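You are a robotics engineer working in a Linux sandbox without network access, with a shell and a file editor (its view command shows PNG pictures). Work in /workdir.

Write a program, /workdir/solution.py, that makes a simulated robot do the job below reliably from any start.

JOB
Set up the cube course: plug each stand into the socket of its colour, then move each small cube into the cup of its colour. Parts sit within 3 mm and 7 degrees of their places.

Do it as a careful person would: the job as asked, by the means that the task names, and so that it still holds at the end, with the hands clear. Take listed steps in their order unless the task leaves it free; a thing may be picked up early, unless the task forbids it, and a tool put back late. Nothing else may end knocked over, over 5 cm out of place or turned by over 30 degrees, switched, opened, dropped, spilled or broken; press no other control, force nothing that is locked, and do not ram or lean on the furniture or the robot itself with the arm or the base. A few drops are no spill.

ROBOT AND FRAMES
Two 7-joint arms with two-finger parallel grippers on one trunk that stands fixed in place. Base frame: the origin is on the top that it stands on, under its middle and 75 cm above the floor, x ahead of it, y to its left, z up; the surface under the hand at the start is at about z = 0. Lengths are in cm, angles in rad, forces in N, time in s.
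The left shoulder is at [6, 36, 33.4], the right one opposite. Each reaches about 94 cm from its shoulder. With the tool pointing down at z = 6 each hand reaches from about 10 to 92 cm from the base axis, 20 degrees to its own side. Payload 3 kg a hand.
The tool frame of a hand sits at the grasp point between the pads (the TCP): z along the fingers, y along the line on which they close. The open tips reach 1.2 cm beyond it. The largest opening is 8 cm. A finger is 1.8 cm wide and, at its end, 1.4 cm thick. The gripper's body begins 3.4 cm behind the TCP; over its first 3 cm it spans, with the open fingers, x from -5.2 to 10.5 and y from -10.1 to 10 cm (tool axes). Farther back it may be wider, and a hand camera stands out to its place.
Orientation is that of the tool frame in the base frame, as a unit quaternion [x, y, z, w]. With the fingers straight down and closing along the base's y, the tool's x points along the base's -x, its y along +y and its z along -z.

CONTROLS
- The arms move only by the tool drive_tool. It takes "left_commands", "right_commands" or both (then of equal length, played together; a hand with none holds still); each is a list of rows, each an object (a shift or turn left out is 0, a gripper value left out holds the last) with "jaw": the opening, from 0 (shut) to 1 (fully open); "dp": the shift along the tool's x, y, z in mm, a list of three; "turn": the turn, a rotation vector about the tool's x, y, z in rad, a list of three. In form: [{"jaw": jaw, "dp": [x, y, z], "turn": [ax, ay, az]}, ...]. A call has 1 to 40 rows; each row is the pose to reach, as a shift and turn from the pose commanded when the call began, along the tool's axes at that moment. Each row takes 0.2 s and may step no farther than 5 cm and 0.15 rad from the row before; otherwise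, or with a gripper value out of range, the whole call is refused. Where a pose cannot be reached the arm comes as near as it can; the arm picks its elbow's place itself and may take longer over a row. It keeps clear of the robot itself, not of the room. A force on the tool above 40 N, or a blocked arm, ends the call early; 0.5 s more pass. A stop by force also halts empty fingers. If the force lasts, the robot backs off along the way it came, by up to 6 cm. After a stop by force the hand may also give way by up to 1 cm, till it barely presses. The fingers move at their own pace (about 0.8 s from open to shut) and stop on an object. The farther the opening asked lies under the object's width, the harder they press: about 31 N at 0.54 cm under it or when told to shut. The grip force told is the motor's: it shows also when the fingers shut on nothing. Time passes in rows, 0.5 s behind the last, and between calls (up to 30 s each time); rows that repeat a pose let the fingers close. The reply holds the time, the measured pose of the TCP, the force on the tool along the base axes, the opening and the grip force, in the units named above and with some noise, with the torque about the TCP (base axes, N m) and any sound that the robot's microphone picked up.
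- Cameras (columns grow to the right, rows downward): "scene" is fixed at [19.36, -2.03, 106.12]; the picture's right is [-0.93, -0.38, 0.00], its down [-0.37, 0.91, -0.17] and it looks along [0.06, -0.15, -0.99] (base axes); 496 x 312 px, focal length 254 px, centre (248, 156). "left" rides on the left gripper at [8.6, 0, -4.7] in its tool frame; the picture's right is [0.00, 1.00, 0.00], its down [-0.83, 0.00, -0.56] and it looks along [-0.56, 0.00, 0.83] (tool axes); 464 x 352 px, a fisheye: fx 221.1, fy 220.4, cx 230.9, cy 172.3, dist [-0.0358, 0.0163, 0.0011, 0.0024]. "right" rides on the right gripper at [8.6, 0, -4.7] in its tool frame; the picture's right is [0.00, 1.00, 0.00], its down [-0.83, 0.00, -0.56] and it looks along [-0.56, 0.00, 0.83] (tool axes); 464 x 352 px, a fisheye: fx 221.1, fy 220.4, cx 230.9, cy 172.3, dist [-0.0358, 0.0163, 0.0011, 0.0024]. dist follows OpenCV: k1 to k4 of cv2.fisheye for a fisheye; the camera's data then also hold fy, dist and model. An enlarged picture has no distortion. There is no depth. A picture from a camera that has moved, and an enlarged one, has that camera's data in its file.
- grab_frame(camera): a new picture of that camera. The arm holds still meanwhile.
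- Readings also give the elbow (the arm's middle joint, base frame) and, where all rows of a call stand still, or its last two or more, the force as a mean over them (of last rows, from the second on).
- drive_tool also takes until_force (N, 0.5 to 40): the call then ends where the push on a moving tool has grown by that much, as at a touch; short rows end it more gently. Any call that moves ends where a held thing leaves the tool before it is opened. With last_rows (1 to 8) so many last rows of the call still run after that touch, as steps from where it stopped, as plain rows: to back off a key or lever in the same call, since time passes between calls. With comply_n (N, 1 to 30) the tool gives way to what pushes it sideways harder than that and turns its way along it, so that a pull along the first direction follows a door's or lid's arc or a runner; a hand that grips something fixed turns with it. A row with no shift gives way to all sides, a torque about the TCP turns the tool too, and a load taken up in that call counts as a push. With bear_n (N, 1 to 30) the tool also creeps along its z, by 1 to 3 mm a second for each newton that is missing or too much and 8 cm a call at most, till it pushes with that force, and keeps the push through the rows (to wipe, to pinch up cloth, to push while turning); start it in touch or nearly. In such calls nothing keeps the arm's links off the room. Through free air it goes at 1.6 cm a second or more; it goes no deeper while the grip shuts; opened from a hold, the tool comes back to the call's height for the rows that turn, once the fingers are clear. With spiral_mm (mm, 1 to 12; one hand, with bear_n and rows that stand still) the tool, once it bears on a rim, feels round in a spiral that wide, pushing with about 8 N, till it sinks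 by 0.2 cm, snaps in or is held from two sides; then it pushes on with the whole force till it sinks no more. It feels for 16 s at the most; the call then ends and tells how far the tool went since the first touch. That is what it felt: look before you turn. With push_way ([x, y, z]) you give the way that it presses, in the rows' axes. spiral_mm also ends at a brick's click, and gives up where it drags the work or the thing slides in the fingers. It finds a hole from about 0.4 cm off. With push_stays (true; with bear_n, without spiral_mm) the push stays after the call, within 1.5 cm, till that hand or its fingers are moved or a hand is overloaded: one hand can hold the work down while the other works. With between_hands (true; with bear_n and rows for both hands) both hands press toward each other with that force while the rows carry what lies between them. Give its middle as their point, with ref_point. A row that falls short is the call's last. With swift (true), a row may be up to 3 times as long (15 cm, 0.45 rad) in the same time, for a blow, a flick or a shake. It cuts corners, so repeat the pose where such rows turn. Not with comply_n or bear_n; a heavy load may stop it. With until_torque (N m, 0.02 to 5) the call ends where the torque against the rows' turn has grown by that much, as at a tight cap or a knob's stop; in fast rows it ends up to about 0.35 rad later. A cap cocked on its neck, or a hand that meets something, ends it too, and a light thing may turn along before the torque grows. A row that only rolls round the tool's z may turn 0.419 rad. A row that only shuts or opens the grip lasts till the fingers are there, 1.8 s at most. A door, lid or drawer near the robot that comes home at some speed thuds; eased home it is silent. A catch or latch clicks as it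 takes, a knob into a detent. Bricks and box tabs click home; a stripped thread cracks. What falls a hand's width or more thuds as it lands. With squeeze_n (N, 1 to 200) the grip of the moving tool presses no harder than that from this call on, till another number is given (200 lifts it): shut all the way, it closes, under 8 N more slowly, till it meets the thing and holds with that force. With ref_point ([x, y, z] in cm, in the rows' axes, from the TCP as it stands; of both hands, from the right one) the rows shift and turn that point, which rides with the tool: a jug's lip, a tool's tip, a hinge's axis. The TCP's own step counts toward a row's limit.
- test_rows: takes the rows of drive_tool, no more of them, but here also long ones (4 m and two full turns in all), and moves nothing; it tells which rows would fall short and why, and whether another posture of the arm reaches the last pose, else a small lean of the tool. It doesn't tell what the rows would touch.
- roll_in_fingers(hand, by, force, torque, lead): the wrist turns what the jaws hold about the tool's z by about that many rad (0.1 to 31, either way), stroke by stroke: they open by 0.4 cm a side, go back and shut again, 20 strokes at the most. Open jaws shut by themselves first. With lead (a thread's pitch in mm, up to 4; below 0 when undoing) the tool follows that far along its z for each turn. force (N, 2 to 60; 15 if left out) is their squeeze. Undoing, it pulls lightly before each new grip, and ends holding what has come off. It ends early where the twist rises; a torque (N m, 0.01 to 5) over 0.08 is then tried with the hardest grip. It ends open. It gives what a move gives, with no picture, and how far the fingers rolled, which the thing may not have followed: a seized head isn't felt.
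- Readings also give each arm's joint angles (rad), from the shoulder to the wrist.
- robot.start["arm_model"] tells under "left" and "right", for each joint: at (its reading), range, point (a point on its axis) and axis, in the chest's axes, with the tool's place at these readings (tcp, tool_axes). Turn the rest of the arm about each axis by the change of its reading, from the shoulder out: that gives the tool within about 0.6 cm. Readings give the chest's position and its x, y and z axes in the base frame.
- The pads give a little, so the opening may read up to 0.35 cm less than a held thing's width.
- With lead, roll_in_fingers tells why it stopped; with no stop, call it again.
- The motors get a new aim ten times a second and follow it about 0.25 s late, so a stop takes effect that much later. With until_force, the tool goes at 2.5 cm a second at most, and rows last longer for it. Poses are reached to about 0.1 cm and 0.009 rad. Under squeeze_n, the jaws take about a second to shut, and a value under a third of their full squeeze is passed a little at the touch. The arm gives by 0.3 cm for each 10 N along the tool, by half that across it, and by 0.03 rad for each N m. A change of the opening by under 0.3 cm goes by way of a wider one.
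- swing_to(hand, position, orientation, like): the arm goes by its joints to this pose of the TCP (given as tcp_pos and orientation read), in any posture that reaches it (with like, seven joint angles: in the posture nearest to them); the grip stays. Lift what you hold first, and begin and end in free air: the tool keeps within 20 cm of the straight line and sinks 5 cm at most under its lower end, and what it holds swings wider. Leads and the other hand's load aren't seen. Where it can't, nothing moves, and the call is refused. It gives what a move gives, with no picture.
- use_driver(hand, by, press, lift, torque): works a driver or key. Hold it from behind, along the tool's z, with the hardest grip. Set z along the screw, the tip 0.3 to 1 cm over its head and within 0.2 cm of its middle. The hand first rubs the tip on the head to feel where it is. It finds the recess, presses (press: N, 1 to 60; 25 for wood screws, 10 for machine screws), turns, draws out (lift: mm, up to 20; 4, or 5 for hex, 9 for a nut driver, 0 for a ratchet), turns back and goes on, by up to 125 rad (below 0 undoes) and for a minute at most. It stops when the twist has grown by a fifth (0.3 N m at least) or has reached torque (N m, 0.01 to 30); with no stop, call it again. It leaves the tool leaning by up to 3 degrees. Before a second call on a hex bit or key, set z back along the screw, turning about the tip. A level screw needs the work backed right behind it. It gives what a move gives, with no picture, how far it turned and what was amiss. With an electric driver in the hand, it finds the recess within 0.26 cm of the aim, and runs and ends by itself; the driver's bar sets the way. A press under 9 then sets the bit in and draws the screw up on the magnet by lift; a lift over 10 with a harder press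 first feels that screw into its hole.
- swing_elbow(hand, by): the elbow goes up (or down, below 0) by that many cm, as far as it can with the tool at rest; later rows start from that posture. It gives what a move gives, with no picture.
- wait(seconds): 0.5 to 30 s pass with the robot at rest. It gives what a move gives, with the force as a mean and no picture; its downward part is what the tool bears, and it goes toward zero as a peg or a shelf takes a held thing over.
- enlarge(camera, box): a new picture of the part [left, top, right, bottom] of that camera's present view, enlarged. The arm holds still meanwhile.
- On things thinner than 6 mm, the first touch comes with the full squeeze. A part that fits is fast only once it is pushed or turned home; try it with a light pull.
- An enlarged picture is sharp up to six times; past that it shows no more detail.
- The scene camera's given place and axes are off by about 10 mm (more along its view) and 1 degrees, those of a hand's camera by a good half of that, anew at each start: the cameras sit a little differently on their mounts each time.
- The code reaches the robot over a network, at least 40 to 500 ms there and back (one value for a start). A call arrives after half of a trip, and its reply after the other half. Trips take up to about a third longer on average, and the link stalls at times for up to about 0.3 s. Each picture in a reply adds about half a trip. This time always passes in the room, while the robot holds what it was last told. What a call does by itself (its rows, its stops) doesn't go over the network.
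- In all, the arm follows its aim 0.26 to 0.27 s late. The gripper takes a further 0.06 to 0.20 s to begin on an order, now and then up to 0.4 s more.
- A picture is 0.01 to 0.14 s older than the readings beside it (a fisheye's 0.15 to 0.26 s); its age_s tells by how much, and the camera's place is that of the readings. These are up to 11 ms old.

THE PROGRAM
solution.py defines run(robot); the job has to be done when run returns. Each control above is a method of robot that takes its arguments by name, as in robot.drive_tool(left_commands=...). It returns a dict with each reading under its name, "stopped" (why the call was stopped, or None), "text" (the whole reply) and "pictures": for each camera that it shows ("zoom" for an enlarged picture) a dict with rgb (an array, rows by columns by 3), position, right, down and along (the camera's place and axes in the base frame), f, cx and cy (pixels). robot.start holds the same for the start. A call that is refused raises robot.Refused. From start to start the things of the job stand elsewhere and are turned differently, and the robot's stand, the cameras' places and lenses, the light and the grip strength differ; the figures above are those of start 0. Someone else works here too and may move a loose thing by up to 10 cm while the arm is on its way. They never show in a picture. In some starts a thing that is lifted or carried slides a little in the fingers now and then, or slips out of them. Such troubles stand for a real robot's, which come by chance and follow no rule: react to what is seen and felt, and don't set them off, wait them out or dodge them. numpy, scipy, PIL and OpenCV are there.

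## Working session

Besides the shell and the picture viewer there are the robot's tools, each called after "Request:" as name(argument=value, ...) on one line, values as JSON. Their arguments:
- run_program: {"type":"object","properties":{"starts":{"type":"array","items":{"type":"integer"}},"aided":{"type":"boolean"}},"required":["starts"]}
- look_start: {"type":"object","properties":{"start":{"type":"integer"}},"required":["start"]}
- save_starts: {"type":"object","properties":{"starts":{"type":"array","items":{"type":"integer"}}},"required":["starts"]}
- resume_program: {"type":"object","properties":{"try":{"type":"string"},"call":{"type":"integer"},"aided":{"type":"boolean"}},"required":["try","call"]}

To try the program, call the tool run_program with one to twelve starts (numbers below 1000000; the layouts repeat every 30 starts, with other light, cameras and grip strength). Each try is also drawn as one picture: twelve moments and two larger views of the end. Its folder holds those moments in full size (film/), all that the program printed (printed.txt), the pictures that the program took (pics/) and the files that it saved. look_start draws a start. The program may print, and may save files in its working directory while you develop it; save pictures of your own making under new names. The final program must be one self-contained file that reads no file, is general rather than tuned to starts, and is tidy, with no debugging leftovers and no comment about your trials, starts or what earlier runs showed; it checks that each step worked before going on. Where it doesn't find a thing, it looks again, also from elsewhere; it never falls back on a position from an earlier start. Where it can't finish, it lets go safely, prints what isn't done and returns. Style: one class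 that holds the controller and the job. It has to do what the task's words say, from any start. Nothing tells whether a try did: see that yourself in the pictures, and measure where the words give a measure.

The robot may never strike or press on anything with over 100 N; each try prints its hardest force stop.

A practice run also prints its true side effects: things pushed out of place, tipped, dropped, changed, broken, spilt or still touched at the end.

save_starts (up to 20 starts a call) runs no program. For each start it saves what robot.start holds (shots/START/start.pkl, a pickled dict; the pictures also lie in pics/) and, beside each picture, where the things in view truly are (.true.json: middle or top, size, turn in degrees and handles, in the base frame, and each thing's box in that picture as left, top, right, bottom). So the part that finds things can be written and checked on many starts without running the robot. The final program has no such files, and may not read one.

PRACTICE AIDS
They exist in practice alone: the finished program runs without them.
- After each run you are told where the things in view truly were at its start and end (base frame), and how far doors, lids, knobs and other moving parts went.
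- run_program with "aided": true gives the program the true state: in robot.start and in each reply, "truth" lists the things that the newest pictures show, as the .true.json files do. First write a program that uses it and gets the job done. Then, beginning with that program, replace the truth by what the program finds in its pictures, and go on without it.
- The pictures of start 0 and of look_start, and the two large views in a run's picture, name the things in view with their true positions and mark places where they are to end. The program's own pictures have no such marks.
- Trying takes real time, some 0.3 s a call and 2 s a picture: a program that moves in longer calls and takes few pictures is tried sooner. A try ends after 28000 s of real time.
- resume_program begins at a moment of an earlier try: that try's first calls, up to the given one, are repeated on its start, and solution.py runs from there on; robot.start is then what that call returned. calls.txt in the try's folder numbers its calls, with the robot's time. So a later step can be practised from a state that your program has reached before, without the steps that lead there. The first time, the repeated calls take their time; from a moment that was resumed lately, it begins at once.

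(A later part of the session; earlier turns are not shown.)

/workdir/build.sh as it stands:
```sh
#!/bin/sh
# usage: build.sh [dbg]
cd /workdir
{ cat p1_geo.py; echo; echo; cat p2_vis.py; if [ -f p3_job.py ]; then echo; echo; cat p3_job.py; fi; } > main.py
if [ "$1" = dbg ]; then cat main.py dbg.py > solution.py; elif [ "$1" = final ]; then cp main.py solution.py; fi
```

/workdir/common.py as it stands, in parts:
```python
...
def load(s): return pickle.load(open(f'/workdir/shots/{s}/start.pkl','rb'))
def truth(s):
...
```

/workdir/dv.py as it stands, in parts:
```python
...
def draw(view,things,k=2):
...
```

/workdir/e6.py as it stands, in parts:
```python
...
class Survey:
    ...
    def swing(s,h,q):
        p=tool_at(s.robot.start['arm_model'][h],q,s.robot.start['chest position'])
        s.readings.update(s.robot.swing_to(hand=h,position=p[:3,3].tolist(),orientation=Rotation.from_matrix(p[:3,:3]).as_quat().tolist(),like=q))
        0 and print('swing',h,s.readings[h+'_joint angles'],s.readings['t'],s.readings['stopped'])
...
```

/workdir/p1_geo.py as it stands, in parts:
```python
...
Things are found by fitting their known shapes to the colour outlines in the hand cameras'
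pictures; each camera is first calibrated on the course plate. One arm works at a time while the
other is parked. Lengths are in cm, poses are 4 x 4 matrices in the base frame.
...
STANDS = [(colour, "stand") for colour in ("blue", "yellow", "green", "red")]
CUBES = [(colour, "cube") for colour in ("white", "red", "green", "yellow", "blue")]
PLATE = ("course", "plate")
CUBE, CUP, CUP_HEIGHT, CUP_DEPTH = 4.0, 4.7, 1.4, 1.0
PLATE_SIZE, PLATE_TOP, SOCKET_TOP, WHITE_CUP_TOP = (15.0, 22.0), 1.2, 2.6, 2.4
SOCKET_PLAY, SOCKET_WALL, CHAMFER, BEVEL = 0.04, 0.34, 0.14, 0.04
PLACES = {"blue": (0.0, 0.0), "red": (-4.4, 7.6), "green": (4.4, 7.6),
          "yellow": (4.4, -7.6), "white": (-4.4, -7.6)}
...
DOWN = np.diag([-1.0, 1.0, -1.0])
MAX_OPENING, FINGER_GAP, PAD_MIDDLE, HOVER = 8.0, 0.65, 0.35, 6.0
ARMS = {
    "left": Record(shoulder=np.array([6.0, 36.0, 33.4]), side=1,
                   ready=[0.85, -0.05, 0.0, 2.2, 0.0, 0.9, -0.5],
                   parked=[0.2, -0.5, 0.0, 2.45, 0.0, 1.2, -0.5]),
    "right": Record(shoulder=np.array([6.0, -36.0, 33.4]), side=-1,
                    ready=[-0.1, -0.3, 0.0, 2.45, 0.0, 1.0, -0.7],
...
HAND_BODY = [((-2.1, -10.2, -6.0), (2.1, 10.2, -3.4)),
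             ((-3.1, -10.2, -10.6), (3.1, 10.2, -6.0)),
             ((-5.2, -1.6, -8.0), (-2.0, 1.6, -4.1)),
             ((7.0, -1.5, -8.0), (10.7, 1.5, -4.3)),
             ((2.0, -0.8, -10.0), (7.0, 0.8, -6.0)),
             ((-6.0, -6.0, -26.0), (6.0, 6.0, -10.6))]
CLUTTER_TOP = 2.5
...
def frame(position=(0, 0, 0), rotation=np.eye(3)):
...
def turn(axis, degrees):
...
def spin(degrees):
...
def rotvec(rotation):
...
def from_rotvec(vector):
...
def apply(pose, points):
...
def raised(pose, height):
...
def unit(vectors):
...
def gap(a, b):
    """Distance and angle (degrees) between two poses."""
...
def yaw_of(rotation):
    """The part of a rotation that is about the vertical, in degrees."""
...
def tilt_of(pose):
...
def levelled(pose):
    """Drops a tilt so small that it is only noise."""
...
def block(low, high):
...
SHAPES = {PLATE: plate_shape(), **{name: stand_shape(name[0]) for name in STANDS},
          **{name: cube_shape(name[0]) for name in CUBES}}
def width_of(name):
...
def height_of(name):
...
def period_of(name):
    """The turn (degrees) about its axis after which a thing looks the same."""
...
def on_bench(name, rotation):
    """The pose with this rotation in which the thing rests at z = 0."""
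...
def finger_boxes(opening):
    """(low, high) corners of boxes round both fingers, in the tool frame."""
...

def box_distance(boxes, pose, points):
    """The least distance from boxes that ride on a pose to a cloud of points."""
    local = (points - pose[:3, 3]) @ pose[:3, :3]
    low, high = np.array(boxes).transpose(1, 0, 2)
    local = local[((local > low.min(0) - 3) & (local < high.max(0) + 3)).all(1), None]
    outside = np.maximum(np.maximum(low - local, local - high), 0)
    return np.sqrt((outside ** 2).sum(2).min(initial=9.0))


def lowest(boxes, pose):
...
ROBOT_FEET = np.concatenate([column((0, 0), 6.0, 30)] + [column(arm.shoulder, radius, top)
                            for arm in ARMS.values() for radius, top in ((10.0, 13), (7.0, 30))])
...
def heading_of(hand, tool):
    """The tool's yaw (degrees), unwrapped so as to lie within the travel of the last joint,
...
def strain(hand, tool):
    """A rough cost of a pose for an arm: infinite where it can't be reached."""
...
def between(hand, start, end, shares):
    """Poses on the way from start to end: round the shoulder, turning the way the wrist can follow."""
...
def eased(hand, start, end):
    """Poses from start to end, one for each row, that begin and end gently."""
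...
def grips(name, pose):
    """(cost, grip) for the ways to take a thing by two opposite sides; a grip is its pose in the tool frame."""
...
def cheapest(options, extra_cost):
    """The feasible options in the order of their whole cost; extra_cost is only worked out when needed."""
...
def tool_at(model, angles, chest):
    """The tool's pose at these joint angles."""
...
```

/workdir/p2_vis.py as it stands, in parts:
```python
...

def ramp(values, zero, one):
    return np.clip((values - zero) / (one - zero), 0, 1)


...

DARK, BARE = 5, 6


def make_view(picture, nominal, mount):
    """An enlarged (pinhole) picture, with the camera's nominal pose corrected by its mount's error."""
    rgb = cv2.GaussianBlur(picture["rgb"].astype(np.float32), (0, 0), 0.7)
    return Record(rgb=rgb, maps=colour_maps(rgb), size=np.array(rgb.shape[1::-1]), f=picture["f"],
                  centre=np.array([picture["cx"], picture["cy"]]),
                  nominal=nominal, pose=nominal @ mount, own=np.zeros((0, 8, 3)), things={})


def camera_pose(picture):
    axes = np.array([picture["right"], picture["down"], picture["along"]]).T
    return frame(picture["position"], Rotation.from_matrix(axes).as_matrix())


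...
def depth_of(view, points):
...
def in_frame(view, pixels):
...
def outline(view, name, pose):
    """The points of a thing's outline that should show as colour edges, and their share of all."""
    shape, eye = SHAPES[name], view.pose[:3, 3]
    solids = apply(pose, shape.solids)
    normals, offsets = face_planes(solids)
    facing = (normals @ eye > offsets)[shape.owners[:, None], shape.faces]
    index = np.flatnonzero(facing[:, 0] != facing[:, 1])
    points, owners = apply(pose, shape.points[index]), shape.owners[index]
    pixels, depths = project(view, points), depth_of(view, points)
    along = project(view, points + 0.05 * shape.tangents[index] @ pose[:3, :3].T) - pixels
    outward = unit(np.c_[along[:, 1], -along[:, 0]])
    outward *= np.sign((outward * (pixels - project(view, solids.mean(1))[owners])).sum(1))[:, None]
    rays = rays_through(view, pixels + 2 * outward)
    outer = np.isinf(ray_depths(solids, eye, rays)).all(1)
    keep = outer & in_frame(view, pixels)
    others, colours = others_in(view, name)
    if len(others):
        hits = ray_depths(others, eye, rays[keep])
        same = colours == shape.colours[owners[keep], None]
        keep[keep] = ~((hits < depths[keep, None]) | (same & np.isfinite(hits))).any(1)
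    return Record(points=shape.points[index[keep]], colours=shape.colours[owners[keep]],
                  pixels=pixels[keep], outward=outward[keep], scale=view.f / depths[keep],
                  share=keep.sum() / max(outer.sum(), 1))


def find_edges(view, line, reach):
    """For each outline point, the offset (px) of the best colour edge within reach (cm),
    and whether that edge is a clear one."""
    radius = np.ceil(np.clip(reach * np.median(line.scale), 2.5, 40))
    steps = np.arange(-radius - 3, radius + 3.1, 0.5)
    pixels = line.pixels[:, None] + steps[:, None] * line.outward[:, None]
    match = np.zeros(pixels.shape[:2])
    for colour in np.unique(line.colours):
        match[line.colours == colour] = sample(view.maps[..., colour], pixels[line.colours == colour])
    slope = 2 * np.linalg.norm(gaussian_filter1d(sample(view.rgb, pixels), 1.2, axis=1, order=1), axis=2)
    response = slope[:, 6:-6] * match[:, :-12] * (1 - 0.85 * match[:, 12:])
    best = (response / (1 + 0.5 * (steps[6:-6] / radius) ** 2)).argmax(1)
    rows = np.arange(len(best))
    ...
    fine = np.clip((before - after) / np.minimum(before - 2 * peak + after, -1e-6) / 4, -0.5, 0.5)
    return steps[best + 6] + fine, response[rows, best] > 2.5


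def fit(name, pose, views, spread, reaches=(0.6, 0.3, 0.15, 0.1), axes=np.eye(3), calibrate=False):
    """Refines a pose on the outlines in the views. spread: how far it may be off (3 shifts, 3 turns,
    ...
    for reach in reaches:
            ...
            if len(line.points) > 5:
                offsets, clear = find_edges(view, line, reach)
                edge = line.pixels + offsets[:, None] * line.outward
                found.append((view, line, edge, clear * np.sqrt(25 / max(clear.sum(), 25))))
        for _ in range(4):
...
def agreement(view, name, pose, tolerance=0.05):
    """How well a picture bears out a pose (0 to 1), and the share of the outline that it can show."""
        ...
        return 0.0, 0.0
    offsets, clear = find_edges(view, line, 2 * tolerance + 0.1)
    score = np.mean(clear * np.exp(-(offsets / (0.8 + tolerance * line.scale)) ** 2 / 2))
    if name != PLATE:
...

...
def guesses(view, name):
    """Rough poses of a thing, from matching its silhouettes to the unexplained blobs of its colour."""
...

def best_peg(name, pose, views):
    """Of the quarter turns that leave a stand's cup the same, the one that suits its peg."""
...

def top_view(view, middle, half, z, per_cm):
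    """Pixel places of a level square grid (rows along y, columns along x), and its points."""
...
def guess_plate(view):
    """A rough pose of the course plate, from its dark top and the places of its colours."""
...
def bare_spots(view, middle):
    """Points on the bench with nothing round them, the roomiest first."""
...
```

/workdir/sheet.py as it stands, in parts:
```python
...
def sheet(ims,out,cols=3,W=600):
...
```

View /workdir/v/s.png

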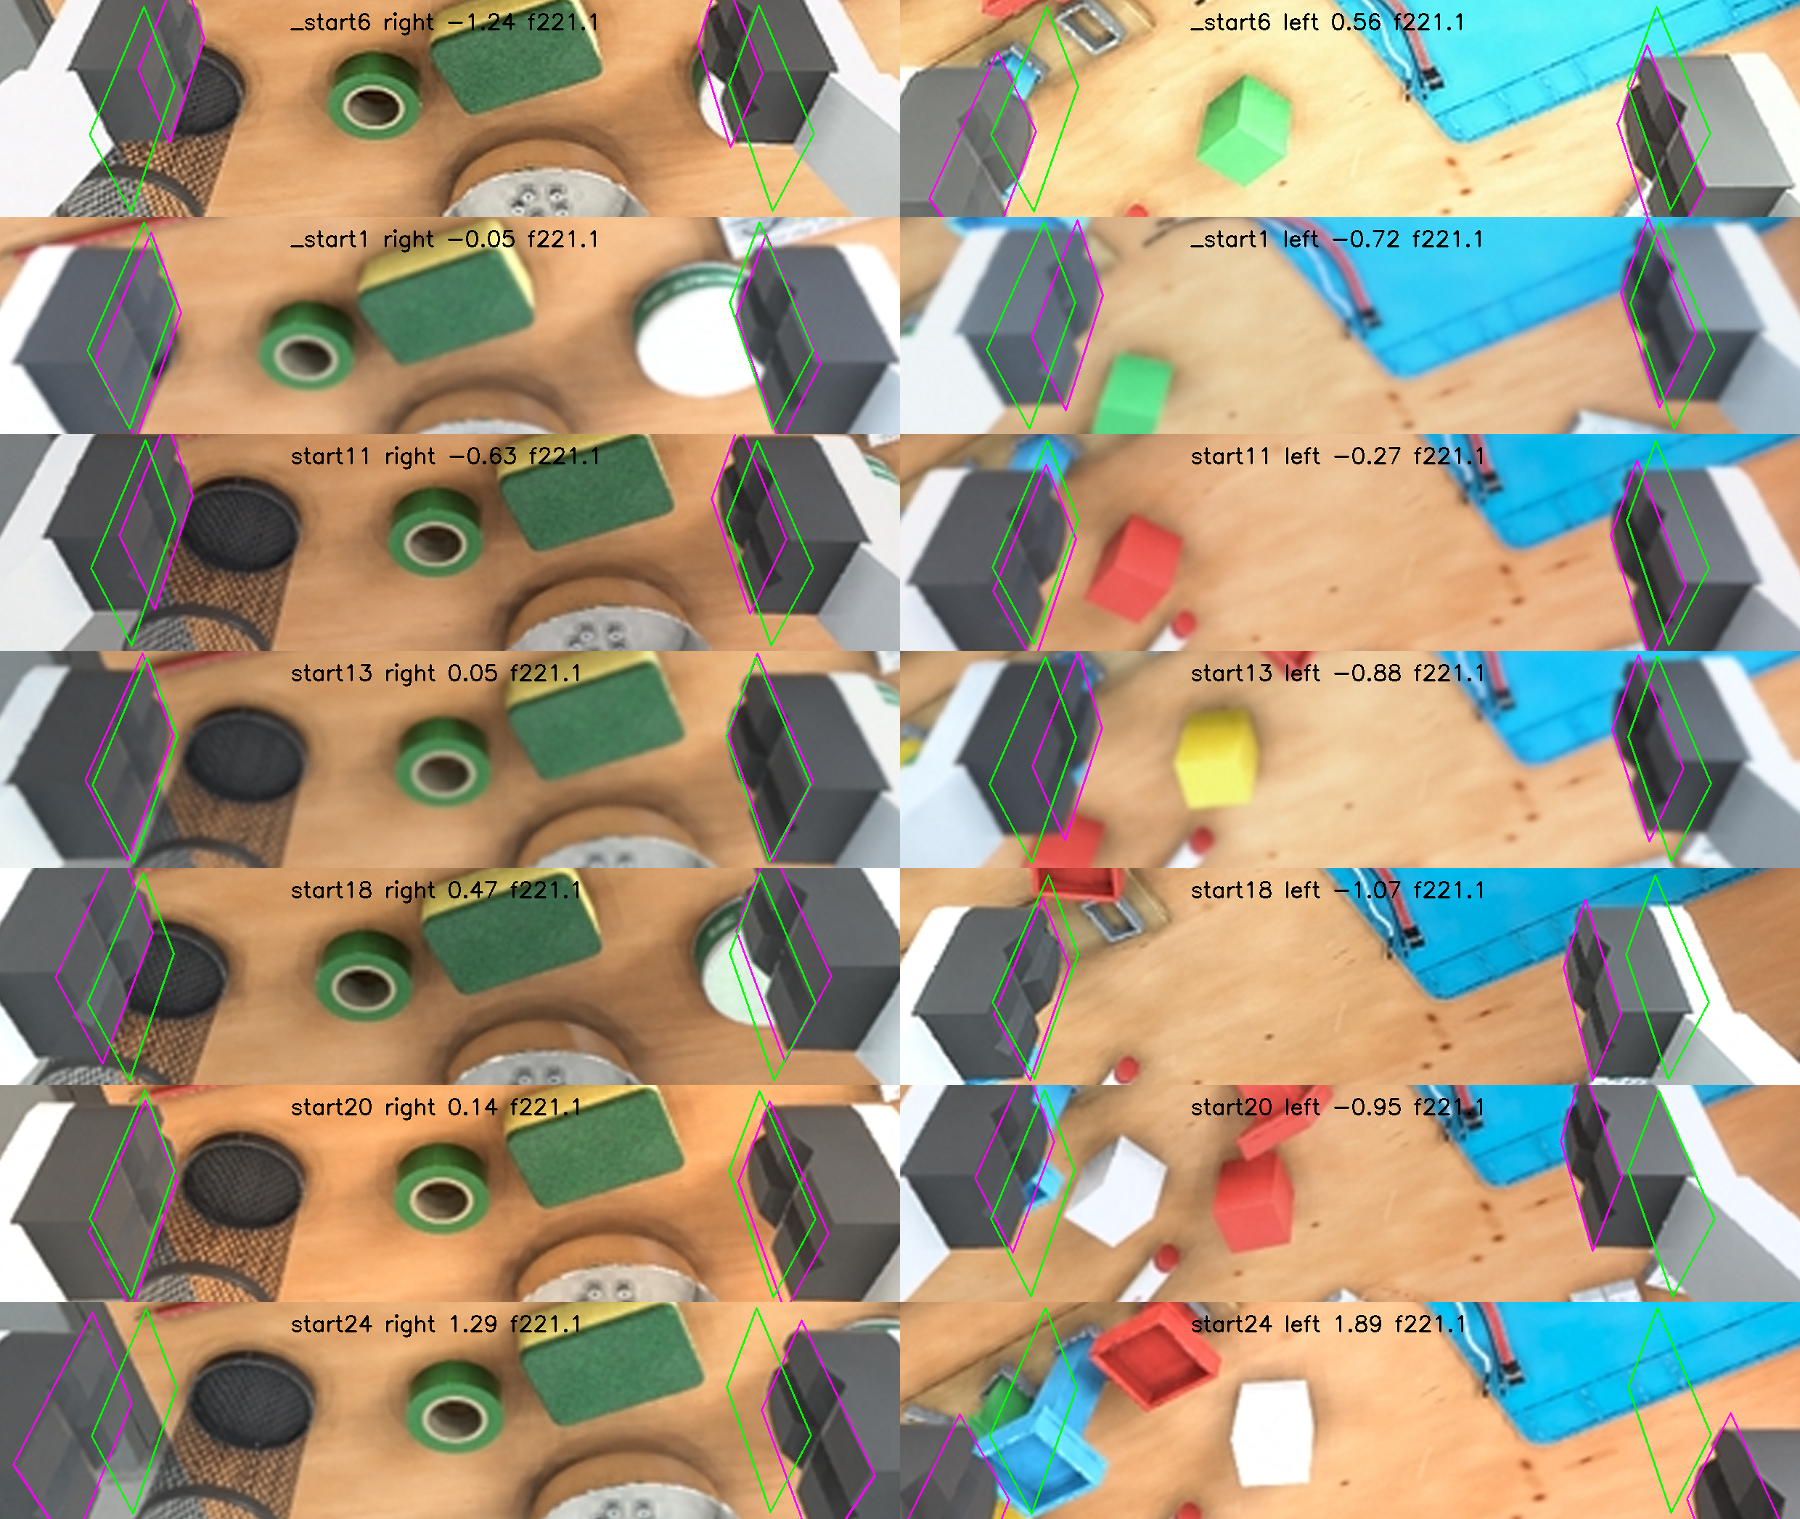

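```bash
cd /workdir && python3 - <<'EOF'
v=open('p2_vis.py').read()
v=v.replace('''    keep = outer & in_frame(view, pixels)
''','''    if name in STANDS and tilt_of(pose) < 10 and solids[..., 2].min() > 0.35:
        outer &= points[:, 2] > HOLDER_TOP
    keep = outer & in_frame(view, pixels)
''')
v=v.replace('''    """For each outline point, the offset (px) of the best colour edge within reach (cm),
    and whether that edge is a clear one."""''','''    """For each outline point, the offset (px) of the best colour edge within reach (cm),
    and how surely the thing's colour ends there (0 to 1)."""''')
v=v.replace('''    return steps[best + 6] + fine, response[rows, best] > 2.5
''','''    sure = (response[rows, best] > 2.5) * (1 - 0.7 * ramp(match[rows, best + 12], 0.5, 1.0))
    return steps[best + 6] + fine, sure
''')
v=v.replace('''                offsets, clear = find_edges(view, line, reach)
                edge = line.pixels + offsets[:, None] * line.outward
                found.append((view, line, edge, clear * np.sqrt(25 / max(clear.sum(), 25))))''','''                offsets, sure = find_edges(view, line, reach)
                edge = line.pixels + offsets[:, None] * line.outward
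                found.append((view, line, edge, sure * np.sqrt(25 / max(sure.sum(), 25))))''')
v=v.replace('''    offsets, clear = find_edges(view, line, 2 * tolerance + 0.1)
    score = np.mean(clear *''','''    offsets, sure = find_edges(view, line, 2 * tolerance + 0.1)
    score = np.mean(sure *''')
old=v[v.index('def best_peg('):v.index('def top_view(')]
new='''def refine(name, pose, views, spread, reaches=FAR, axes=np.eye(3)):
    """Fits a pose, and for a stand picks the quarter turn of its cup that suits the peg best."""
    def merit(option):
        scores, shares = np.transpose([agreement(view, name, option, 0.03) for view in views])
        return scores @ shares / (shares.sum() + 1e-6) + 0.01 * (option is options[0])

    pose = fit(name, pose, views, spread, reaches, axes)
    options = [pose @ spin(angle) for angle in range(0, period_of(name), 90)]
    best = max(options, key=merit) if len(options) > 1 else pose
    return pose if best is options[0] else fit(name, best, views, spread, NEAR, axes)


def credit(view, name, pose):
    """How far one picture warrants believing in a thing at a pose (up to 1)."""
    score, share = agreement(view, name, pose)
    foot = apply(pose, SHAPES[name].solids)[..., 2].min()
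    oddness = 0.2 * ramp(abs(foot - 0.3), 0.7, 2.0) + 0.1 * (4 < tilt_of(pose) < 50) + (foot < -0.8)
    return score * ramp(share, 0.0, 0.75) - oddness


def candidates(view, name):
    """Fitted poses that a thing could have in a picture."""
    poses = []
    for guess in guesses(view, name):
        lying = 10 < tilt_of(guess) < 170
        poses.append(refine(name, guess, [view], LOOSE if lying else RESTING))
        if not lying and 0.3 < agreement(view, name, poses[-1])[0] < 0.8:
            poses.append(refine(name, poses[-1], [view], LOOSE))
    return poses


'''
v=v.replace(old,new)
v=v.replace('''def ramp(values''','''DARK, BARE = 5, 6

# How far (cm) from a predicted outline its edge is sought, pass by pass.
FAR, NEAR = (1.0, 0.6, 0.3, 0.15, 0.1), (0.3, 0.15, 0.1)

# How far a pose may be off before it is fitted: three shifts (cm) and three turns (rad).
LOOSE = (2.0, 2.0, 0.6, 0.15, 0.15, 0.3)
RESTING = (2.0, 2.0, 0.4, 0.01, 0.01, 0.3)
KNOWN = (0.3, 0.3, 0.15, 0.02, 0.02, 0.05)
FIXED = (0.1, 0.1, 0.02, 0.001, 0.001, 0.01)
LEVEL = (2.0, 2.0, 0.1, 0.002, 0.002, 0.2)
PINCHED = (0.5, 0.1, 0.5, 0.01, 0.15, 0.02)


def ramp(values''',1)
v=v.replace('''DARK, BARE = 5, 6


def make_view''','''def make_view''')
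v=v.replace('reaches=(0.6, 0.3, 0.15, 0.1), axes','reaches=NEAR, axes')
open('p2_vis.py','w').write(v)
g=open('p1_geo.py').read()
g=g.replace('SOCKET_PLAY, SOCKET_WALL','HOLDER_TOP, SOCKET_PLAY, SOCKET_WALL',1).replace('= 0.04, 0.34, 0.14, 0.04','= 1.5, 0.04, 0.34, 0.14, 0.04')
open('p1_geo.py','w').write(g)
EOF
cat > p3_job.py <<'EOF'
# ---------------------------------------------------------------------------------- the job

SURVEY = [("right", (45, -22), -40), ("right", (55, -48), -40), ("left", (48, -15), 20), ("left", (30, 10), 60),
          ("left", (55, 12), 0), ("left", (20, -10), 0), ("right", (30, -58), 0), ("right", (66, -25), 0)]
HANDOVER = np.array([48.0, -10.0, 0.0])
ATTEMPTS = 8


class CubeCourse:
    """The controller and the job. A step that doesn't work raises RuntimeError and is tried again."""

    def __init__(self, robot):
        self.robot, self.readings = robot, dict(robot.start)
        self.hand = None
        self.cameras = {hand: np.linalg.inv(self.tool(hand)) @ camera_pose(robot.start["pictures"][hand])
                        for hand in ARMS}
        self.mounts = {}
        self.things, self.sightings, self.last_place = {}, {}, {}
        self.held, self.grip = None, None
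        self.out_of_reach = {hand: [] for hand in ARMS}
        self.failed_grasps = []
        self.attempts = dict.fromkeys(STANDS + CUBES, 0)

    # ------------------------------------------------------------------ moving

    def tool(self, hand=None):
        hand = hand or self.hand
        rotation = Rotation.from_quat(self.readings[f"{hand}_orientation"]).as_matrix()
        return frame(self.readings[f"{hand}_tcp_pos"], rotation)

    def opening(self):
        return self.readings[f"{self.hand}_grip_width"]

    def commands(self, origin, poses, **jaw):
        steps = [np.linalg.inv(origin) @ pose for pose in poses]
        return {f"{self.hand}_commands":
                [dict(dp=(10 * step[:3, 3]).tolist(), turn=rotvec(step).tolist(), **jaw) for step in steps]}

    def drive(self, waypoints, **options):
        """Moves through the waypoints; returns whether the move ran to its end."""
        poses = [self.tool()]
        for waypoint in waypoints:
            poses += eased(self.hand, poses[-1], waypoint)
        poses.append(poses[-1])
        for first in range(0, len(poses) - 1, 40):
            rows = self.commands(poses[first], poses[first + 1:first + 41])
            self.readings.update(self.robot.drive_tool(**rows, **options))
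            self.check_hold()
            if self.readings["stopped"]:
                return False
        return True

    def check_hold(self):
        if self.held and abs(self.opening() - width_of(self.held)) > 0.6:
            name, self.held = self.held, None
            self.things[name] = self.tool() @ self.grip
            self.forget(name)
            raise RuntimeError(f"the {' '.join(name)} is not between the fingers")

    def set_jaws(self, width):
        rows = self.commands(np.eye(4), [np.eye(4)], jaw=min(width / MAX_OPENING, 1.0))
        self.readings.update(self.robot.drive_tool(**rows))

    def rise(self, height):
        self.drive([raised(self.tool(), height)])

    def swing(self, hand, angles):
        pose = tool_at(self.robot.start["arm_model"][hand], angles, self.readings["chest position"])
        orientation = Rotation.from_matrix(pose[:3, :3]).as_quat()
        self.readings.update(self.robot.swing_to(hand=hand, position=pose[:3, 3].tolist(),
                                                 orientation=orientation.tolist(), like=angles))
        if gap(self.tool(hand), pose)[0] > 3:
            raise RuntimeError(f"the {hand} arm was stopped on its way")

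    def withdraw(self, posture):
        """Lifts the working hand clear of the bench and swings it to a posture."""
        tool = self.tool()
        if tool[2, 3] < 23:
            self.drive([raised(tool, 24 - tool[2, 3])])
        self.swing(self.hand, posture)

    def use(self, hand):
        """Makes an arm the working one, with its elbow up, and parks the other."""
        if self.hand != hand:
            self.hand = next(other for other in ARMS if other != hand)
            self.withdraw(ARMS[self.hand].parked)
            self.hand = hand
            self.withdraw(ARMS[hand].ready)
        elif abs(self.readings[f"{hand}_joint angles"][2]) > 0.9:
            self.withdraw(ARMS[hand].ready)

    def obstacles(self, without=None):
        clouds = [apply(pose, SHAPES[name].cloud) for name, pose in self.things.items() if name != without]
        return np.concatenate([ROBOT_FEET, *clouds])

    def route(self, start, end, name=None, grip=None):
        """Waypoints up, across and down, as low as the hand and its load can safely pass."""
        boxes = HAND_BODY + finger_boxes(MAX_OPENING) + (load_boxes(name, grip) if name else [])
        cloud = self.obstacles(name)
        cloud = cloud[:len(ROBOT_FEET):-1]
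        for height in np.arange(min(start[2, 3], end[2, 3]), 32, 1.5):
            first, last = (raised(pose, max(height - pose[2, 3], 0)) for pose in (start, end))
            if all(lowest(boxes, pose) > CLUTTER_TOP + 2 and box_distance(boxes, pose, cloud) > 1.3
                   for pose in eased(self.hand, first, last)):
                break
        return [pose for pose, lifted in ((first, height > start[2, 3]), (last, height > end[2, 3])) if lifted] + [end]

    def reaches(self, waypoints):
        """Whether the working arm can follow the waypoints."""
        poses = [self.tool()]
        for waypoint in waypoints:
            distance, angle = gap(poses[-1], waypoint)
            count = 1 if distance < 12 and angle < 25 else 5
            poses += between(self.hand, poses[-1], waypoint, np.linspace(0, 1, count + 1)[1:])
        return "short" not in self.robot.test_rows(**self.commands(poses[0], poses[1:]))["text"]

    def travel(self, end):
        if not self.drive(self.route(self.tool(), end, self.held, self.grip)):
            raise RuntimeError("the hand met something on its way")
        distance, angle = gap(self.tool(), end)
        if distance > 1.0 or angle > 4:
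            self.out_of_reach[self.hand].append(end)
            raise RuntimeError("the hand fell short of its aim")

    def align(self, aim, point, tolerance):
        """Corrects the pose until a point of the tool frame is over the place that aim gives it."""
        for _ in range(3):
            miss = apply(aim, point) - apply(self.tool(), point)
            if np.linalg.norm(miss[:2]) < tolerance and gap(self.tool(), aim)[1] < 0.6:
                return
            self.drive([aim], until_force=6)

    # ------------------------------------------------------------------ looking

    def face(self, point, distance, twist=0, lean=10):
        """Brings the camera to where it faces a point, with the wrist twisted about that far."""
        camera = self.cameras[self.hand]
        middle = np.subtract(*heading_of(self.hand, frame(point, DOWN)))
        options = []
        for more_twist, more_lean in itertools.product((0, -25, 25, -50, 50, -80, 80), (0, -12, 12, -25)):
            axes = turn("z", middle + twist + more_twist) @ turn("y", lean + more_lean) @ DOWN @ camera[:3, :3]
            tool = frame(point - distance * axes @ unit(np.array([0, -0.15, 1])), axes) @ np.linalg.inv(camera)
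            tool = raised(tool, max(19 - tool[2, 3], 0))
            if strain(self.hand, tool) < np.inf:
                options.append((abs(more_twist) / 25 + abs(more_lean) / 11, tool))
        for _, tool in sorted(options, key=lambda option: option[0]):
            if self.reaches(self.route(self.tool(), tool)):
                self.travel(tool)
                return True
        return False

    def look(self, point, radius):
        """An enlarged picture of what lies within radius of a point."""
        lens, tool = self.robot.start["pictures"][self.hand], self.tool()
        nominal, mount = tool @ self.cameras[self.hand], self.mounts.get(self.hand, np.eye(4))
        way = apply(np.linalg.inv(nominal @ mount), point)
        middle = (lens["cx"], lens["cy"]) + lens["f"] * np.arctan2(np.hypot(*way[:2]), way[2]) * unit(way[:2])
        half = lens["f"] * np.arctan2(radius, np.linalg.norm(way))
        box = np.r_[np.maximum(middle - half, 0), np.minimum(middle + half, lens["rgb"].shape[1::-1])]
        picture = self.robot.enlarge(camera=self.hand, box=box.astype(int).tolist())["pictures"]["zoom"]
        view = make_view(picture, nominal, mount)
        view.own = apply(tool, np.array([block(*box) for box in finger_boxes(self.opening()) + HAND_BODY[:1]]))
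        if self.held:
            self.things[self.held] = tool @ self.grip
        view.things = dict(self.things)
        return view

    def forget(self, name):
        self.last_place[name] = self.things.pop(name)[:3, 3]

    def take_in(self, view):
        """Brings what is known of the stands and cubes in line with a picture."""
        options = []
        known = [name for name in self.things if name not in (PLATE, self.held)]
        for name in sorted(known, key=lambda name: depth_of(view, self.things[name][:3, 3])):
            pose = self.things[name]
            if agreement(view, name, pose)[1] < 0.35:
                continue
            fitted = refine(name, pose, [view], KNOWN, FAR[1:])
            if agreement(view, name, fitted)[0] < 0.6:
                options.append((name, pose))
                self.forget(name)
                del view.things[name]
                continue
            views = self.sightings[name][-2:] + [view]
            joint = refine(name, fitted, views, LOOSE, NEAR)
            if agreement(view, name, joint)[0] > agreement(view, name, fitted)[0] - 0.1:
                fitted = joint
            else:
                views = [view]
            self.things[name] = view.things[name] = fitted
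            self.sightings[name] = views
        for group in (STANDS, CUBES):
            options += [(name, pose) for name in group if name not in self.things for pose in candidates(view, name)]
        while options:
            credits = [credit(view, name, pose) for name, pose in options]
            if max(credits) < 0.65:
                break
            name, pose = options[np.argmax(credits)]
            self.things[name] = view.things[name] = pose
            self.sightings[name] = [view]
            options = [option for option in options if option[0] != name]

    def examine(self, hand, point, distance, twist):
        self.use(hand)
        if self.face(point, distance, twist):
            view = self.look(point, 0.66 * distance)
            self.take_in(view)
            return view

    def find_plate(self):
        for point, twist in itertools.product(((32, -20, 0), (32, 0, 0), (48, -25, 0)), (0, -60)):
            if self.face(np.array(point), 38, twist, 15):
                view = self.look(np.array(point), 28)
                pose = fit(PLATE, guess_plate(view), [view], (2, 2, 2, 0.03, 0.03, 0.2), FAR)
                score, share = agreement(view, PLATE, pose, 0.15)
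                if score > 0.5 and share > 0.4:
                    self.things[PLATE] = frame(pose[:3, 3] * (1, 1, 0), turn("z", yaw_of(pose)))
                    return
        raise RuntimeError("the course plate was not found")

    def calibrate(self):
        """Finds how the working hand's camera sits on its mount, from several views of the plate."""
        if PLATE not in self.things:
            self.find_plate()
        middle, views = self.things[PLATE][:3, 3] + (0, 0, 2), []
        for distance, twist, lean in ((30, 0, 20), (25, 70, 10), (27, -70, 15), (28, -30, 0), (32, 40, 25)):
            if self.face(middle, distance, twist, lean):
                views.append(self.look(middle, 14))
            if len(views) >= 3:
                for view in views:
                    view.pose = view.nominal
                pose = fit(PLATE, self.things[PLATE], views, LEVEL, (1.5, 1.2) + FAR, calibrate=True)
                if np.median([agreement(view, PLATE, pose)[0] for view in views]) > 0.65:
                    self.things[PLATE] = levelled(pose)
                    self.mounts[self.hand] = np.linalg.inv(views[0].nominal) @ views[0].pose
                    return
        self.forget(PLATE)
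        raise RuntimeError(f"the {self.hand} camera could not be calibrated")

    def survey(self):
        for hand, (x, y), twist in SURVEY[:4]:
            if hand not in self.mounts or PLATE not in self.things:
                self.use(hand)
                self.calibrate()
            self.examine(hand, np.array([x, y, 0]), 36, twist)

    def search(self, name):
        """Looks for a thing, first round the place where it was, then all over the bench."""
        views = [(hand, point, 36, twist + more) for more in (0, 90) for hand, point, twist in SURVEY]
        views.sort(key=lambda view: view[0] != self.hand)
        if name in self.last_place:
            views[:0] = [(self.hand, self.last_place[name][:2], 30, twist) for twist in (0, 80, -80)]
        for hand, (x, y), distance, twist in views:
            if name not in self.things:
                self.examine(hand, np.array([x, y, 0]), distance, twist)
        if name not in self.things:
            raise RuntimeError(f"the {' '.join(name)} was not found")

    # ------------------------------------------------------------------ planning

    def base_of(self, name):
        """The thing that has the socket or the cup for this one."""
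        stand = (name[0], "stand")
        return stand if name in CUBES and stand in STANDS else PLATE

    def homes(self, name):
        """The poses in which a thing is where it belongs."""
        base = self.base_of(name)
        if base != PLATE:
            position = (0, 0, CUBE - CUP_DEPTH)
        elif name in CUBES:
            position = (*PLACES["white"], WHITE_CUP_TOP + CUBE - CUP_DEPTH)
        else:
            position = (*PLACES[name[0]], PLATE_TOP + height_of(name))
        home = levelled(self.things[base]) @ frame(position)
        return [home @ spin(angle) for angle in range(0, 360, period_of(name))]

    def is_home(self, name):
        if name not in self.things or self.base_of(name) not in self.things or name == self.held:
            return False
        gaps = [gap(self.things[name], home) for home in self.homes(name)]
        return any(distance < 0.3 and angle < 6 for distance, angle in gaps)

    def crowding(self, hand, name, grip, tool, cloud):
        """A cost for how near the hand comes to other things on its way down to a pose."""
        if any(gap(tool, raised(pose, tool[2, 3] - pose[2, 3]))[0] < 1 and gap(tool, pose)[1] < 6
               for pose in self.out_of_reach[hand]):
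            return np.inf
        fingers = finger_boxes(width_of(name) + 2 * FINGER_GAP)
        room = min(lowest(fingers, tool) - 0.5, lowest(HAND_BODY, tool) - CLUTTER_TOP + 0.5)
        cloud = cloud[np.linalg.norm(cloud[:, :2] - tool[:2, 3], axis=1) < 30]
        for height in np.linspace(0, HOVER, 4):
            if room > 0.25:
                room = min(room, box_distance(HAND_BODY + fingers, raised(tool, height), cloud))
        return 2 * ramp(room, 1.2, 0.25) ** 2 if room > 0.25 else np.inf

    def placings(self, hand, name, grip, targets):
        """The ways to put down a gripped thing at one of the (cost, pose) targets."""
        for (cost, target), drop in itertools.product(targets, (0.0, 0.35, 0.7) if name in CUBES else (0.0,)):
            place = raised(target, drop) @ np.linalg.inv(grip)
            yield Record(cost=cost + 3 * drop + strain(hand, place), hand=hand, name=name, grip=grip,
                         target=target, drop=drop, place=place)

    def plans(self, name, targets, hands):
        """The ways to take a thing and put it down at one of the targets, the best first."""
        pose, cloud, options, pick_costs = self.things[name], self.obstacles(name), [], {}
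        for hand, (cost, grip) in itertools.product(hands, grips(name, pose)):
            pick = pose @ np.linalg.inv(grip)
            cost += strain(hand, pick) + 1.5 * (hand != self.hand)
            cost += sum(4 for other in self.failed_grasps if gap(pick, other)[0] < 2 and gap(pick, other)[1] < 45)
            for option in self.placings(hand, name, grip, targets) if cost < np.inf else ():
                option.cost, option.pick = option.cost + cost, pick
                options.append(option)

        def crowding(option):
            key = option.hand, id(option.grip)
            if key not in pick_costs:
                own = box_distance(HAND_BODY, option.pick, apply(pose, SHAPES[name].cloud))
                pick_costs[key] = self.crowding(option.hand, name, option.grip, option.pick, cloud) if own > 0.3 else np.inf
            if pick_costs[key] == np.inf:
                return np.inf
            return pick_costs[key] + self.crowding(option.hand, name, option.grip, option.place, cloud)

        return cheapest(options, crowding)

    def hover_over(self, name, place):
        return raised(place, 5.5 if name in STANDS else HOVER)

    def choose(self, options):
        """The first plan that its arm can carry out; that arm is made the working one."""
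        for plan in itertools.islice(options, 300):
            if any(gap(pose, other)[0] < 1 and gap(pose, other)[1] < 6
                   for pose in (plan.pick, plan.place) for other in self.out_of_reach[plan.hand]):
                continue
            self.use(plan.hand)
            over_pick, over_place = raised(plan.pick, HOVER), raised(plan.place, HOVER)
            going = self.route(self.tool(), over_pick) + [plan.pick]
            carrying = [over_pick] + self.route(over_pick, over_place, plan.name, plan.grip) + [plan.place]
            if self.reaches(going + carrying):
                return plan
            self.out_of_reach[plan.hand].append(plan.place if self.reaches(going) else plan.pick)
        return None

    def resting_places(self, name):
        """(cost, pose) for bare places within reach of both arms where a thing can be taken anew."""
        spots = []
        for twist in (0, 60):
            view = None if spots else self.examine(self.hand, HANDOVER, 36, twist)
            spots = spots or view and bare_spots(view, HANDOVER) or []
        spots = [spot for spot in spots if all(np.linalg.norm(spot[:2] - arm.shoulder[:2]) < 72 for arm in ARMS.values())]
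        rests = [on_bench(name, home[:3, :3]) for home in self.homes(name)]
        return [(0.3 * index, frame(spot) @ rest) for index, spot in enumerate(spots[:5]) for rest in rests]

    # ------------------------------------------------------------------ handling

    def pick(self, plan):
        """Takes a thing; returns False if it turns out not to be where the plan has it."""
        name = plan.name
        self.travel(raised(plan.pick, HOVER))
        self.take_in(self.look(self.things[name][:3, 3] - (0, 0, 2), 11))
        if name not in self.things:
            return False
        pose = levelled(self.things[name])
        distance, angle = gap(pose, plan.pick @ plan.grip)
        if distance > 0.8 or angle > 8:
            return False
        pick = pose @ np.linalg.inv(plan.grip)
        if self.crowding(self.hand, name, plan.grip, pick, self.obstacles(name)) == np.inf:
            return False
        self.set_jaws(width_of(name) + 2 * FINGER_GAP)
        self.drive([raised(pick, 3.0)])
        self.drive([pick], until_force=5)
        if self.tool()[2, 3] > pick[2, 3] + 0.5:
            self.failed_grasps.append(pick)
            raise RuntimeError(f"the fingers met something beside the {' '.join(name)}")
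        self.align(pick, np.zeros(3), 0.08)
        self.set_jaws(0)
        self.held, self.grip = name, squared_up(np.linalg.inv(self.tool()) @ pose)
        self.rise(HOVER)
        return True

    def measure_grip(self, view):
        name, tool = self.held, self.tool()
        best, best_score = None, 0.0
        for shift, sink, lean in [(0, 0, 0), *itertools.product((0, -0.8, 0.8), (0, 0.7), (0, -15, 15))]:
            start = tool @ frame((shift, 0, sink), turn("y", lean)) @ self.grip
            pose = refine(name, start, [view], PINCHED, FAR[1:], tool[:3, :3])
            score = agreement(view, name, pose)[0]
            if score > best_score:
                best, best_score = pose, score
            if best_score > 0.8:
                break
        if best_score < 0.5:
            raise RuntimeError(f"the {' '.join(name)} could not be seen in the hand")
        self.grip = np.linalg.inv(tool) @ best
        self.things[name] = view.things[name] = best

    def place(self, targets, base=None):
        """Puts the held thing down at one of the (cost, pose) targets, which lie on the thing base."""
        name = self.held
        for _ in range(5):
            cloud = self.obstacles(name)
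            options = cheapest(list(self.placings(self.hand, name, self.grip, targets)),
                               lambda option: self.crowding(self.hand, name, self.grip, option.place, cloud))
            plan = next((option for option in options if self.reaches(
                self.route(self.tool(), raised(option.place, HOVER), name, self.grip) + [option.place])), None)
            if plan is None:
                break
            self.travel(raised(plan.place, HOVER))
            view = self.look(self.tool()[:3, 3] - (0, 0, 2 + height_of(name) / 2), 10)
            self.measure_grip(view)
            target = plan.target
            if base:
                seen = fit(base, self.things[base], [view], FIXED)
                if agreement(view, base, seen)[0] < 0.5:
                    raise RuntimeError(f"the place for the {' '.join(name)} looks different")
                target = levelled(seen) @ np.linalg.inv(levelled(self.things[base])) @ target
            place = raised(target, plan.drop) @ np.linalg.inv(self.grip)
            if gap(place, plan.place)[1] > 30 or self.crowding(self.hand, name, self.grip, place, cloud) == np.inf:
                continue
            depth = 0 if not base else CUP_DEPTH if name in CUBES else SOCKET_TOP - PLATE_TOP
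            if self.lower(place, depth - plan.drop, plan.drop):
                self.release(target)
                return
            self.rise(3.0)
        raise RuntimeError(f"the {' '.join(name)} could not be put in its place")

    def lower(self, place, depth, drop):
        """Lowers the held thing by feel over its last way, of which depth lies in a socket or cup."""
        over = raised(place, depth + 0.45)
        self.drive([raised(place, depth + 1.6)])
        if not self.drive([over], until_force=5):
            return False
        self.align(over, apply(self.grip, np.array([0, 0, -height_of(self.held)])), 0.05)
        self.drive([raised(place, 0 if drop else -0.25)], until_force=10 if depth else 4)
        return self.tool()[2, 3] - place[2, 3] < (0.2 if depth else 0.5)

    def release(self, pose):
        name, self.held = self.held, None
        self.set_jaws(width_of(name) + 2 * FINGER_GAP)
        self.things[name], self.sightings[name] = pose, []
        self.rise(HOVER)
        self.take_in(self.look(pose[:3, 3] - (0, 0, 2), 11))

    def move(self, name):
        """Takes a thing to its home, or else to where it can be taken better."""
        if name not in self.things:
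            self.search(name)
        homes = [(0, home) for home in self.homes(name)]
        plan = self.choose(self.plans(name, homes, ARMS))
        if plan:
            if self.pick(plan):
                self.place(homes, self.base_of(name))
            return
        places = self.resting_places(name)
        plan = name in self.things and self.choose(self.plans(name, places, ARMS))
        if not plan:
            raise RuntimeError(f"there is no way to take the {' '.join(name)}")
        if self.pick(plan):
            self.place(places)

    def recover(self):
        """After a setback: sets down what is held and lifts the hand clear."""
        if self.held:
            self.drive([raised(self.tool(), -20)], until_force=4)
            name, self.held = self.held, None
            self.forget(name)
        self.set_jaws(max(self.opening(), CUP + 2 * FINGER_GAP))
        self.rise(HOVER)

    # ------------------------------------------------------------------ the steps in their order

    def undone(self):
        return [name for name in STANDS + CUBES if not self.is_home(name)]

    def next_thing(self):
        """All stands come before any cube; a thing that keeps failing waits for the others."""
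        undone = self.undone()
        due = [name for name in undone if name in STANDS] or undone
        due = [name for name in due if self.attempts[name] < ATTEMPTS]
        return min(due, key=lambda name: self.attempts[name] // 3, default=None)

    def work(self):
        self.survey()
        while name := self.next_thing():
            self.attempts[name] += 1
            try:
                self.move(name)
            except RuntimeError as setback:
                print(f"Setback: {setback}.")
                self.recover()
        self.withdraw(ARMS[self.hand].ready)
        for name in self.undone():
            print(f"Not done: the {' '.join(name)} is not in its place.")


def run(robot):
    CubeCourse(robot).work()
EOF
python3 - <<'EOF'
g=open('/workdir/p1_geo.py').read()
g=g.replace('''def box_distance(''','''def load_boxes(name, grip):
    """Boxes round the parts of a held thing, in the tool frame."""
    return [(solid.min(0), solid.max(0)) for solid in apply(grip, SHAPES[name].solids)]


def squared_up(grip):
    """A grip after the shutting fingers have centred the thing and turned its sides to the pads."""
    axis = abs(grip[1, :3]).argmax()
    side = grip[:3, axis] * np.sign(grip[1, axis])
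    return frame(grip[:3, 3] * (1, 0, 1), from_rotvec(np.cross(side, (0, 1, 0))) @ grip[:3, :3])


def box_distance(''')
open('/workdir/p1_geo.py','w').write(g)
EOF
./build.sh; cat > t3.py <<'EOF'
from dv import *
import glob,sys,main
from common import load,truth
class R: pass
def true_things(s):
    T=[t for t in truth(s%30) if 'cube' in t['name'] and 'tray' not in t['name']]
    return T
def mid(name,pose): return apply(pose,np.array([0,0,-height_of(name)/2]))
for d in sys.argv[1:] or ['runs/010_start6']+sorted(glob.glob('runs/011*')):
    s=int(d.split('start')[1]); S=pickle.load(open(d+'/shots.pkl','rb')); r=R(); r.start=load(s); J=CubeCourse(r); T=true_things(s); ims=[]
    print('==',d)
    for hand in ('right','left'):
        W=[make_view(pic,nom,np.eye(4)) for tag,h,pic,nom,tool in S if tag=='cal' and h==hand]
        for v in W: v.own=own(v)
        p=fit(PLATE,guess_plate(W[0]),W,LEVEL,(1.5,1.2)+FAR,calibrate=True); J.things[PLATE]=levelled(p)
        m=np.linalg.inv(W[0].nominal)@W[0].pose
        for tag,h,pic,nom,tool in S:
            if h!=hand or tag!='survey': continue
            v=make_view(pic,nom,m); v.own=apply(tool,np.array([block(*b) for b in finger_boxes(8)+HAND_BODY[:1]])); v.things=dict(J.things)
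            t=time.time(); before=dict(J.things); J.take_in(v); out=[]
            for n,p in J.things.items():
                if n==PLATE or p is before.get(n): continue
                e=min(np.linalg.norm(mid(n,p)-t['centre']) for t in T)
                out.append('%s%s%s e%.2f a%.2f/%.1f%s'%('+' if n not in before else '',n[0][0],n[1][0],e,*agreement(v,n,p),' y%.0f t%.0f'%(yaw_of(p),tilt_of(p)) if n in STANDS else ''))
            print('  %.1fs'%(time.time()-t),'; '.join(out),'| lost',[n for n in before if n not in J.things])
            ims.append(draw(v,v.things))
    print('  missing',[n for n in STANDS+CUBES if n not in J.things])
    sheet(ims,'v/d%d.png'%s,2,800)
EOF
python3 t3.py
```

```text
== runs/010_start6
  4.5s +bs e0.16 a0.97/1.0 y1 t0; +rc e0.14 a0.99/0.7; +gc e0.14 a0.93/1.0; +gs e0.70 a0.83/1.0 y-0 t180; +ys e1.56 a0.82/0.9 y113 t173; +rs e0.62 a0.84/1.0 y-177 t63; +yc e1.91 a0.70/0.8 | lost []
  2.2s rc e0.19 a0.94/1.0; +wc e0.12 a1.00/1.0; gs e0.72 a0.88/1.0 y89 t7 | lost [('yellow', 'stand')]
  1.7s bs e0.23 a0.83/1.0 y1 t3; rc e0.18 a0.98/0.8; gc e0.19 a0.97/1.0; rs e0.22 a0.92/1.0 y-180 t63; gs e0.63 a0.80/0.7 y0 t6 | lost [('yellow', 'cube')]
  0.6s gc e0.26 a1.00/1.0; rs e0.24 a0.95/1.0 y-180 t64 | lost []
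  missing [('yellow', 'stand'), ('yellow', 'cube'), ('blue', 'cube')]
== runs/011_start1
  4.9s +wc e0.18 a1.00/1.0; +gc e0.17 a0.91/1.0; +rs e1.23 a0.85/1.0 y63 t0; +gs e1.22 a0.75/1.0 y116 t180 | lost []
  2.5s wc e0.13 a0.99/1.0; gc e0.26 a0.93/1.0; rs e0.55 a0.87/0.5 y62 t4; +yc e0.11 a1.00/1.0; gs e0.70 a0.90/1.0 y-88 t0; +rc e0.83 a0.86/1.0; +ys e1.14 a0.81/1.0 y92 t0 | lost []
  3.0s wc e0.30 a0.91/1.0; gc e0.30 a0.95/1.0; gs e0.80 a0.81/1.0 y-88 t2; rc e0.57 a0.85/0.7; rs e1.73 a0.83/1.0 y71 t173 | lost [('yellow', 'cube'), ('yellow', 'stand')]
  0.7s gc e0.19 a0.98/0.7; +bs e0.17 a0.96/0.8 y7 t1; +bc e0.10 a0.90/1.0 | lost []
  missing [('yellow', 'stand'), ('yellow', 'cube')]
== runs/011_start11
  4.8s +wc e0.26 a1.00/1.0; +gc e0.34 a0.98/1.0; +rc e0.21 a0.96/1.0; +yc e0.54 a0.92/1.0; +rs e0.17 a0.89/1.0 y170 t80; +gs e0.67 a0.83/1.0 y42 t180; +ys e0.62 a0.81/1.0 y3 t0; +bc e1.03 a0.84/0.6 | lost []
  0.9s wc e0.18 a0.99/1.0; gc e0.17 a0.96/1.0; rc e0.16 a0.97/0.4; yc e0.13 a0.87/1.0; ys e0.10 a0.93/1.0 y91 t1 | lost []
  2.3s wc e0.24 a0.99/1.0; gc e0.24 a0.97/1.0; rc e0.12 a0.92/1.0; yc e0.35 a0.92/1.0; rs e0.16 a0.84/1.0 y170 t74; ys e0.17 a0.82/1.0 y91 t1; bc e0.24 a0.87/1.0; +bs e0.34 a0.94/1.0 y1 t0; gs e3.36 a0.68/0.7 y-74 t69 | lost []
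  0.7s rc e0.28 a0.96/1.0; rs e0.19 a0.80/0.8 y170 t73; bc e0.14 a0.92/1.0 | lost [('yellow', 'stand'), ('green', 'stand')]
  missing [('yellow', 'stand'), ('green', 'stand')]
== runs/011_start13
  4.2s +gc e0.33 a0.99/1.0; +wc e0.45 a0.98/1.0; +rc e0.35 a0.97/1.0; +yc e0.25 a0.95/1.0; +ys e0.17 a0.92/1.0 y1 t0; +rs e0.69 a0.91/1.0 y94 t61; +gs e1.38 a0.83/1.0 y87 t169 | lost []
  0.7s gc e0.43 a0.91/1.0; wc e0.16 a0.97/1.0; rc e0.21 a0.94/1.0; ys e0.27 a0.90/1.0 y90 t0 | lost []
  2.5s gc e0.39 a0.86/0.5; wc e0.41 a0.90/1.0; rc e0.29 a0.95/1.0; ys e0.27 a0.91/0.9 y91 t0; rs e0.31 a0.76/1.0 y93 t62; +bs e0.34 a0.93/1.0 y2 t0; +bc e0.48 a0.81/1.0 | lost [('yellow', 'cube'), ('green', 'stand')]
  0.7s gc e0.95 a0.95/0.4; rs e0.37 a0.77/1.0 y94 t61; bc e0.20 a0.90/1.0; +yc e0.93 a0.82/1.0 | lost []
  missing [('green', 'stand')]
== runs/011_start18
  3.8s +wc e0.26 a1.00/0.8; +bs e0.09 a0.97/1.0 y83 t0; +rc e0.56 a0.98/1.0; +rs e1.53 a0.89/1.0 y-92 t174; +ys e0.30 a0.83/1.0 y83 t0; +bc e0.29 a0.80/1.0; +gs e1.49 a0.84/1.0 y83 t0 | lost []
  1.8s wc e0.19 a0.99/1.0; rc e0.62 a0.92/1.0; ys e0.24 a0.75/1.0 y84 t4; +gc e0.22 a0.99/1.0; +yc e0.20 a0.99/1.0; gs e0.34 a0.92/1.0 y83 t0 | lost []
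  1.6s wc e0.50 a0.92/1.0; bs e0.17 a0.82/1.0 y82 t3; rc e0.54 a0.82/0.7; rs e1.54 a0.82/1.0 y-125 t174; ys e0.44 a0.82/1.0 y83 t4; bc e0.26 a0.83/1.0; gc e0.26 a0.89/0.4; yc e0.40 a0.80/0.7; gs e0.36 a0.83/0.6 y83 t0 | lost []
  1.0s rc e0.61 a0.83/0.4; bc e0.27 a0.94/1.0; rs e2.65 a0.69/0.9 y-82 t180 | lost [('yellow', 'stand')]
  missing [('yellow', 'stand')]
== runs/011_start20
  5.1s +wc e0.18 a1.00/1.0; +yc e0.21 a0.99/1.0; +gc e0.29 a0.99/1.0; +rc e0.15 a0.94/0.9; +gs e0.68 a0.88/1.0 y79 t180; +rs e1.40 a0.79/0.9 y-161 t173 | lost []
  1.3s yc e0.11 a0.95/1.0; gc e0.19 a0.97/1.0; +ys e1.46 a0.71/0.9 y90 t0 | lost [('green', 'stand')]
  2.7s wc e0.04 a0.97/1.0; yc e0.11 a0.82/0.9; gc e0.16 a0.97/1.0; rc e0.18 a0.93/0.7; rs e1.28 a0.63/1.0 y154 t174; ys e1.07 a0.76/0.8 y90 t1; +bs e0.28 a0.92/1.0 y0 t0; +gs e0.86 a0.86/0.7 y91 t0 | lost []
  1.0s wc e0.05 a0.95/1.0; rc e0.14 a0.88/1.0; rs e0.97 a0.70/0.8 y-39 t168; bs e0.07 a0.81/0.3 y0 t0; +bc e0.13 a0.99/1.0 | lost []
  missing []
== runs/011_start24
  5.1s +wc e0.57 a0.95/1.0; +yc e0.60 a0.95/1.0; +bs e0.32 a0.93/1.0 y1 t0; +ys e0.10 a0.92/1.0 y1 t0; +gc e0.88 a0.90/0.8; +gs e0.88 a0.77/1.0 y132 t180; +rc e0.37 a0.80/0.7 | lost []
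  1.3s ys e0.61 a0.85/0.7 y92 t2; gc e0.25 a0.95/1.0 | lost [('yellow', 'cube')]
  2.2s wc e0.06 a0.99/1.0; bs e0.23 a0.90/1.0 y-1 t1; ys e0.56 a0.76/0.9 y92 t1; gc e0.45 a0.97/0.5; rc e0.49 a0.75/1.0; +yc e0.70 a0.87/1.0; gs e0.53 a0.96/0.6 y90 t0 | lost []
  1.3s wc e0.25 a1.00/1.0; bs e0.26 a0.97/0.8 y-0 t1; +bc e0.32 a0.92/1.0; +rs e1.07 a0.81/1.0 y93 t0 | lost [('red', 'cube')]
  missing [('red', 'cube')]
```

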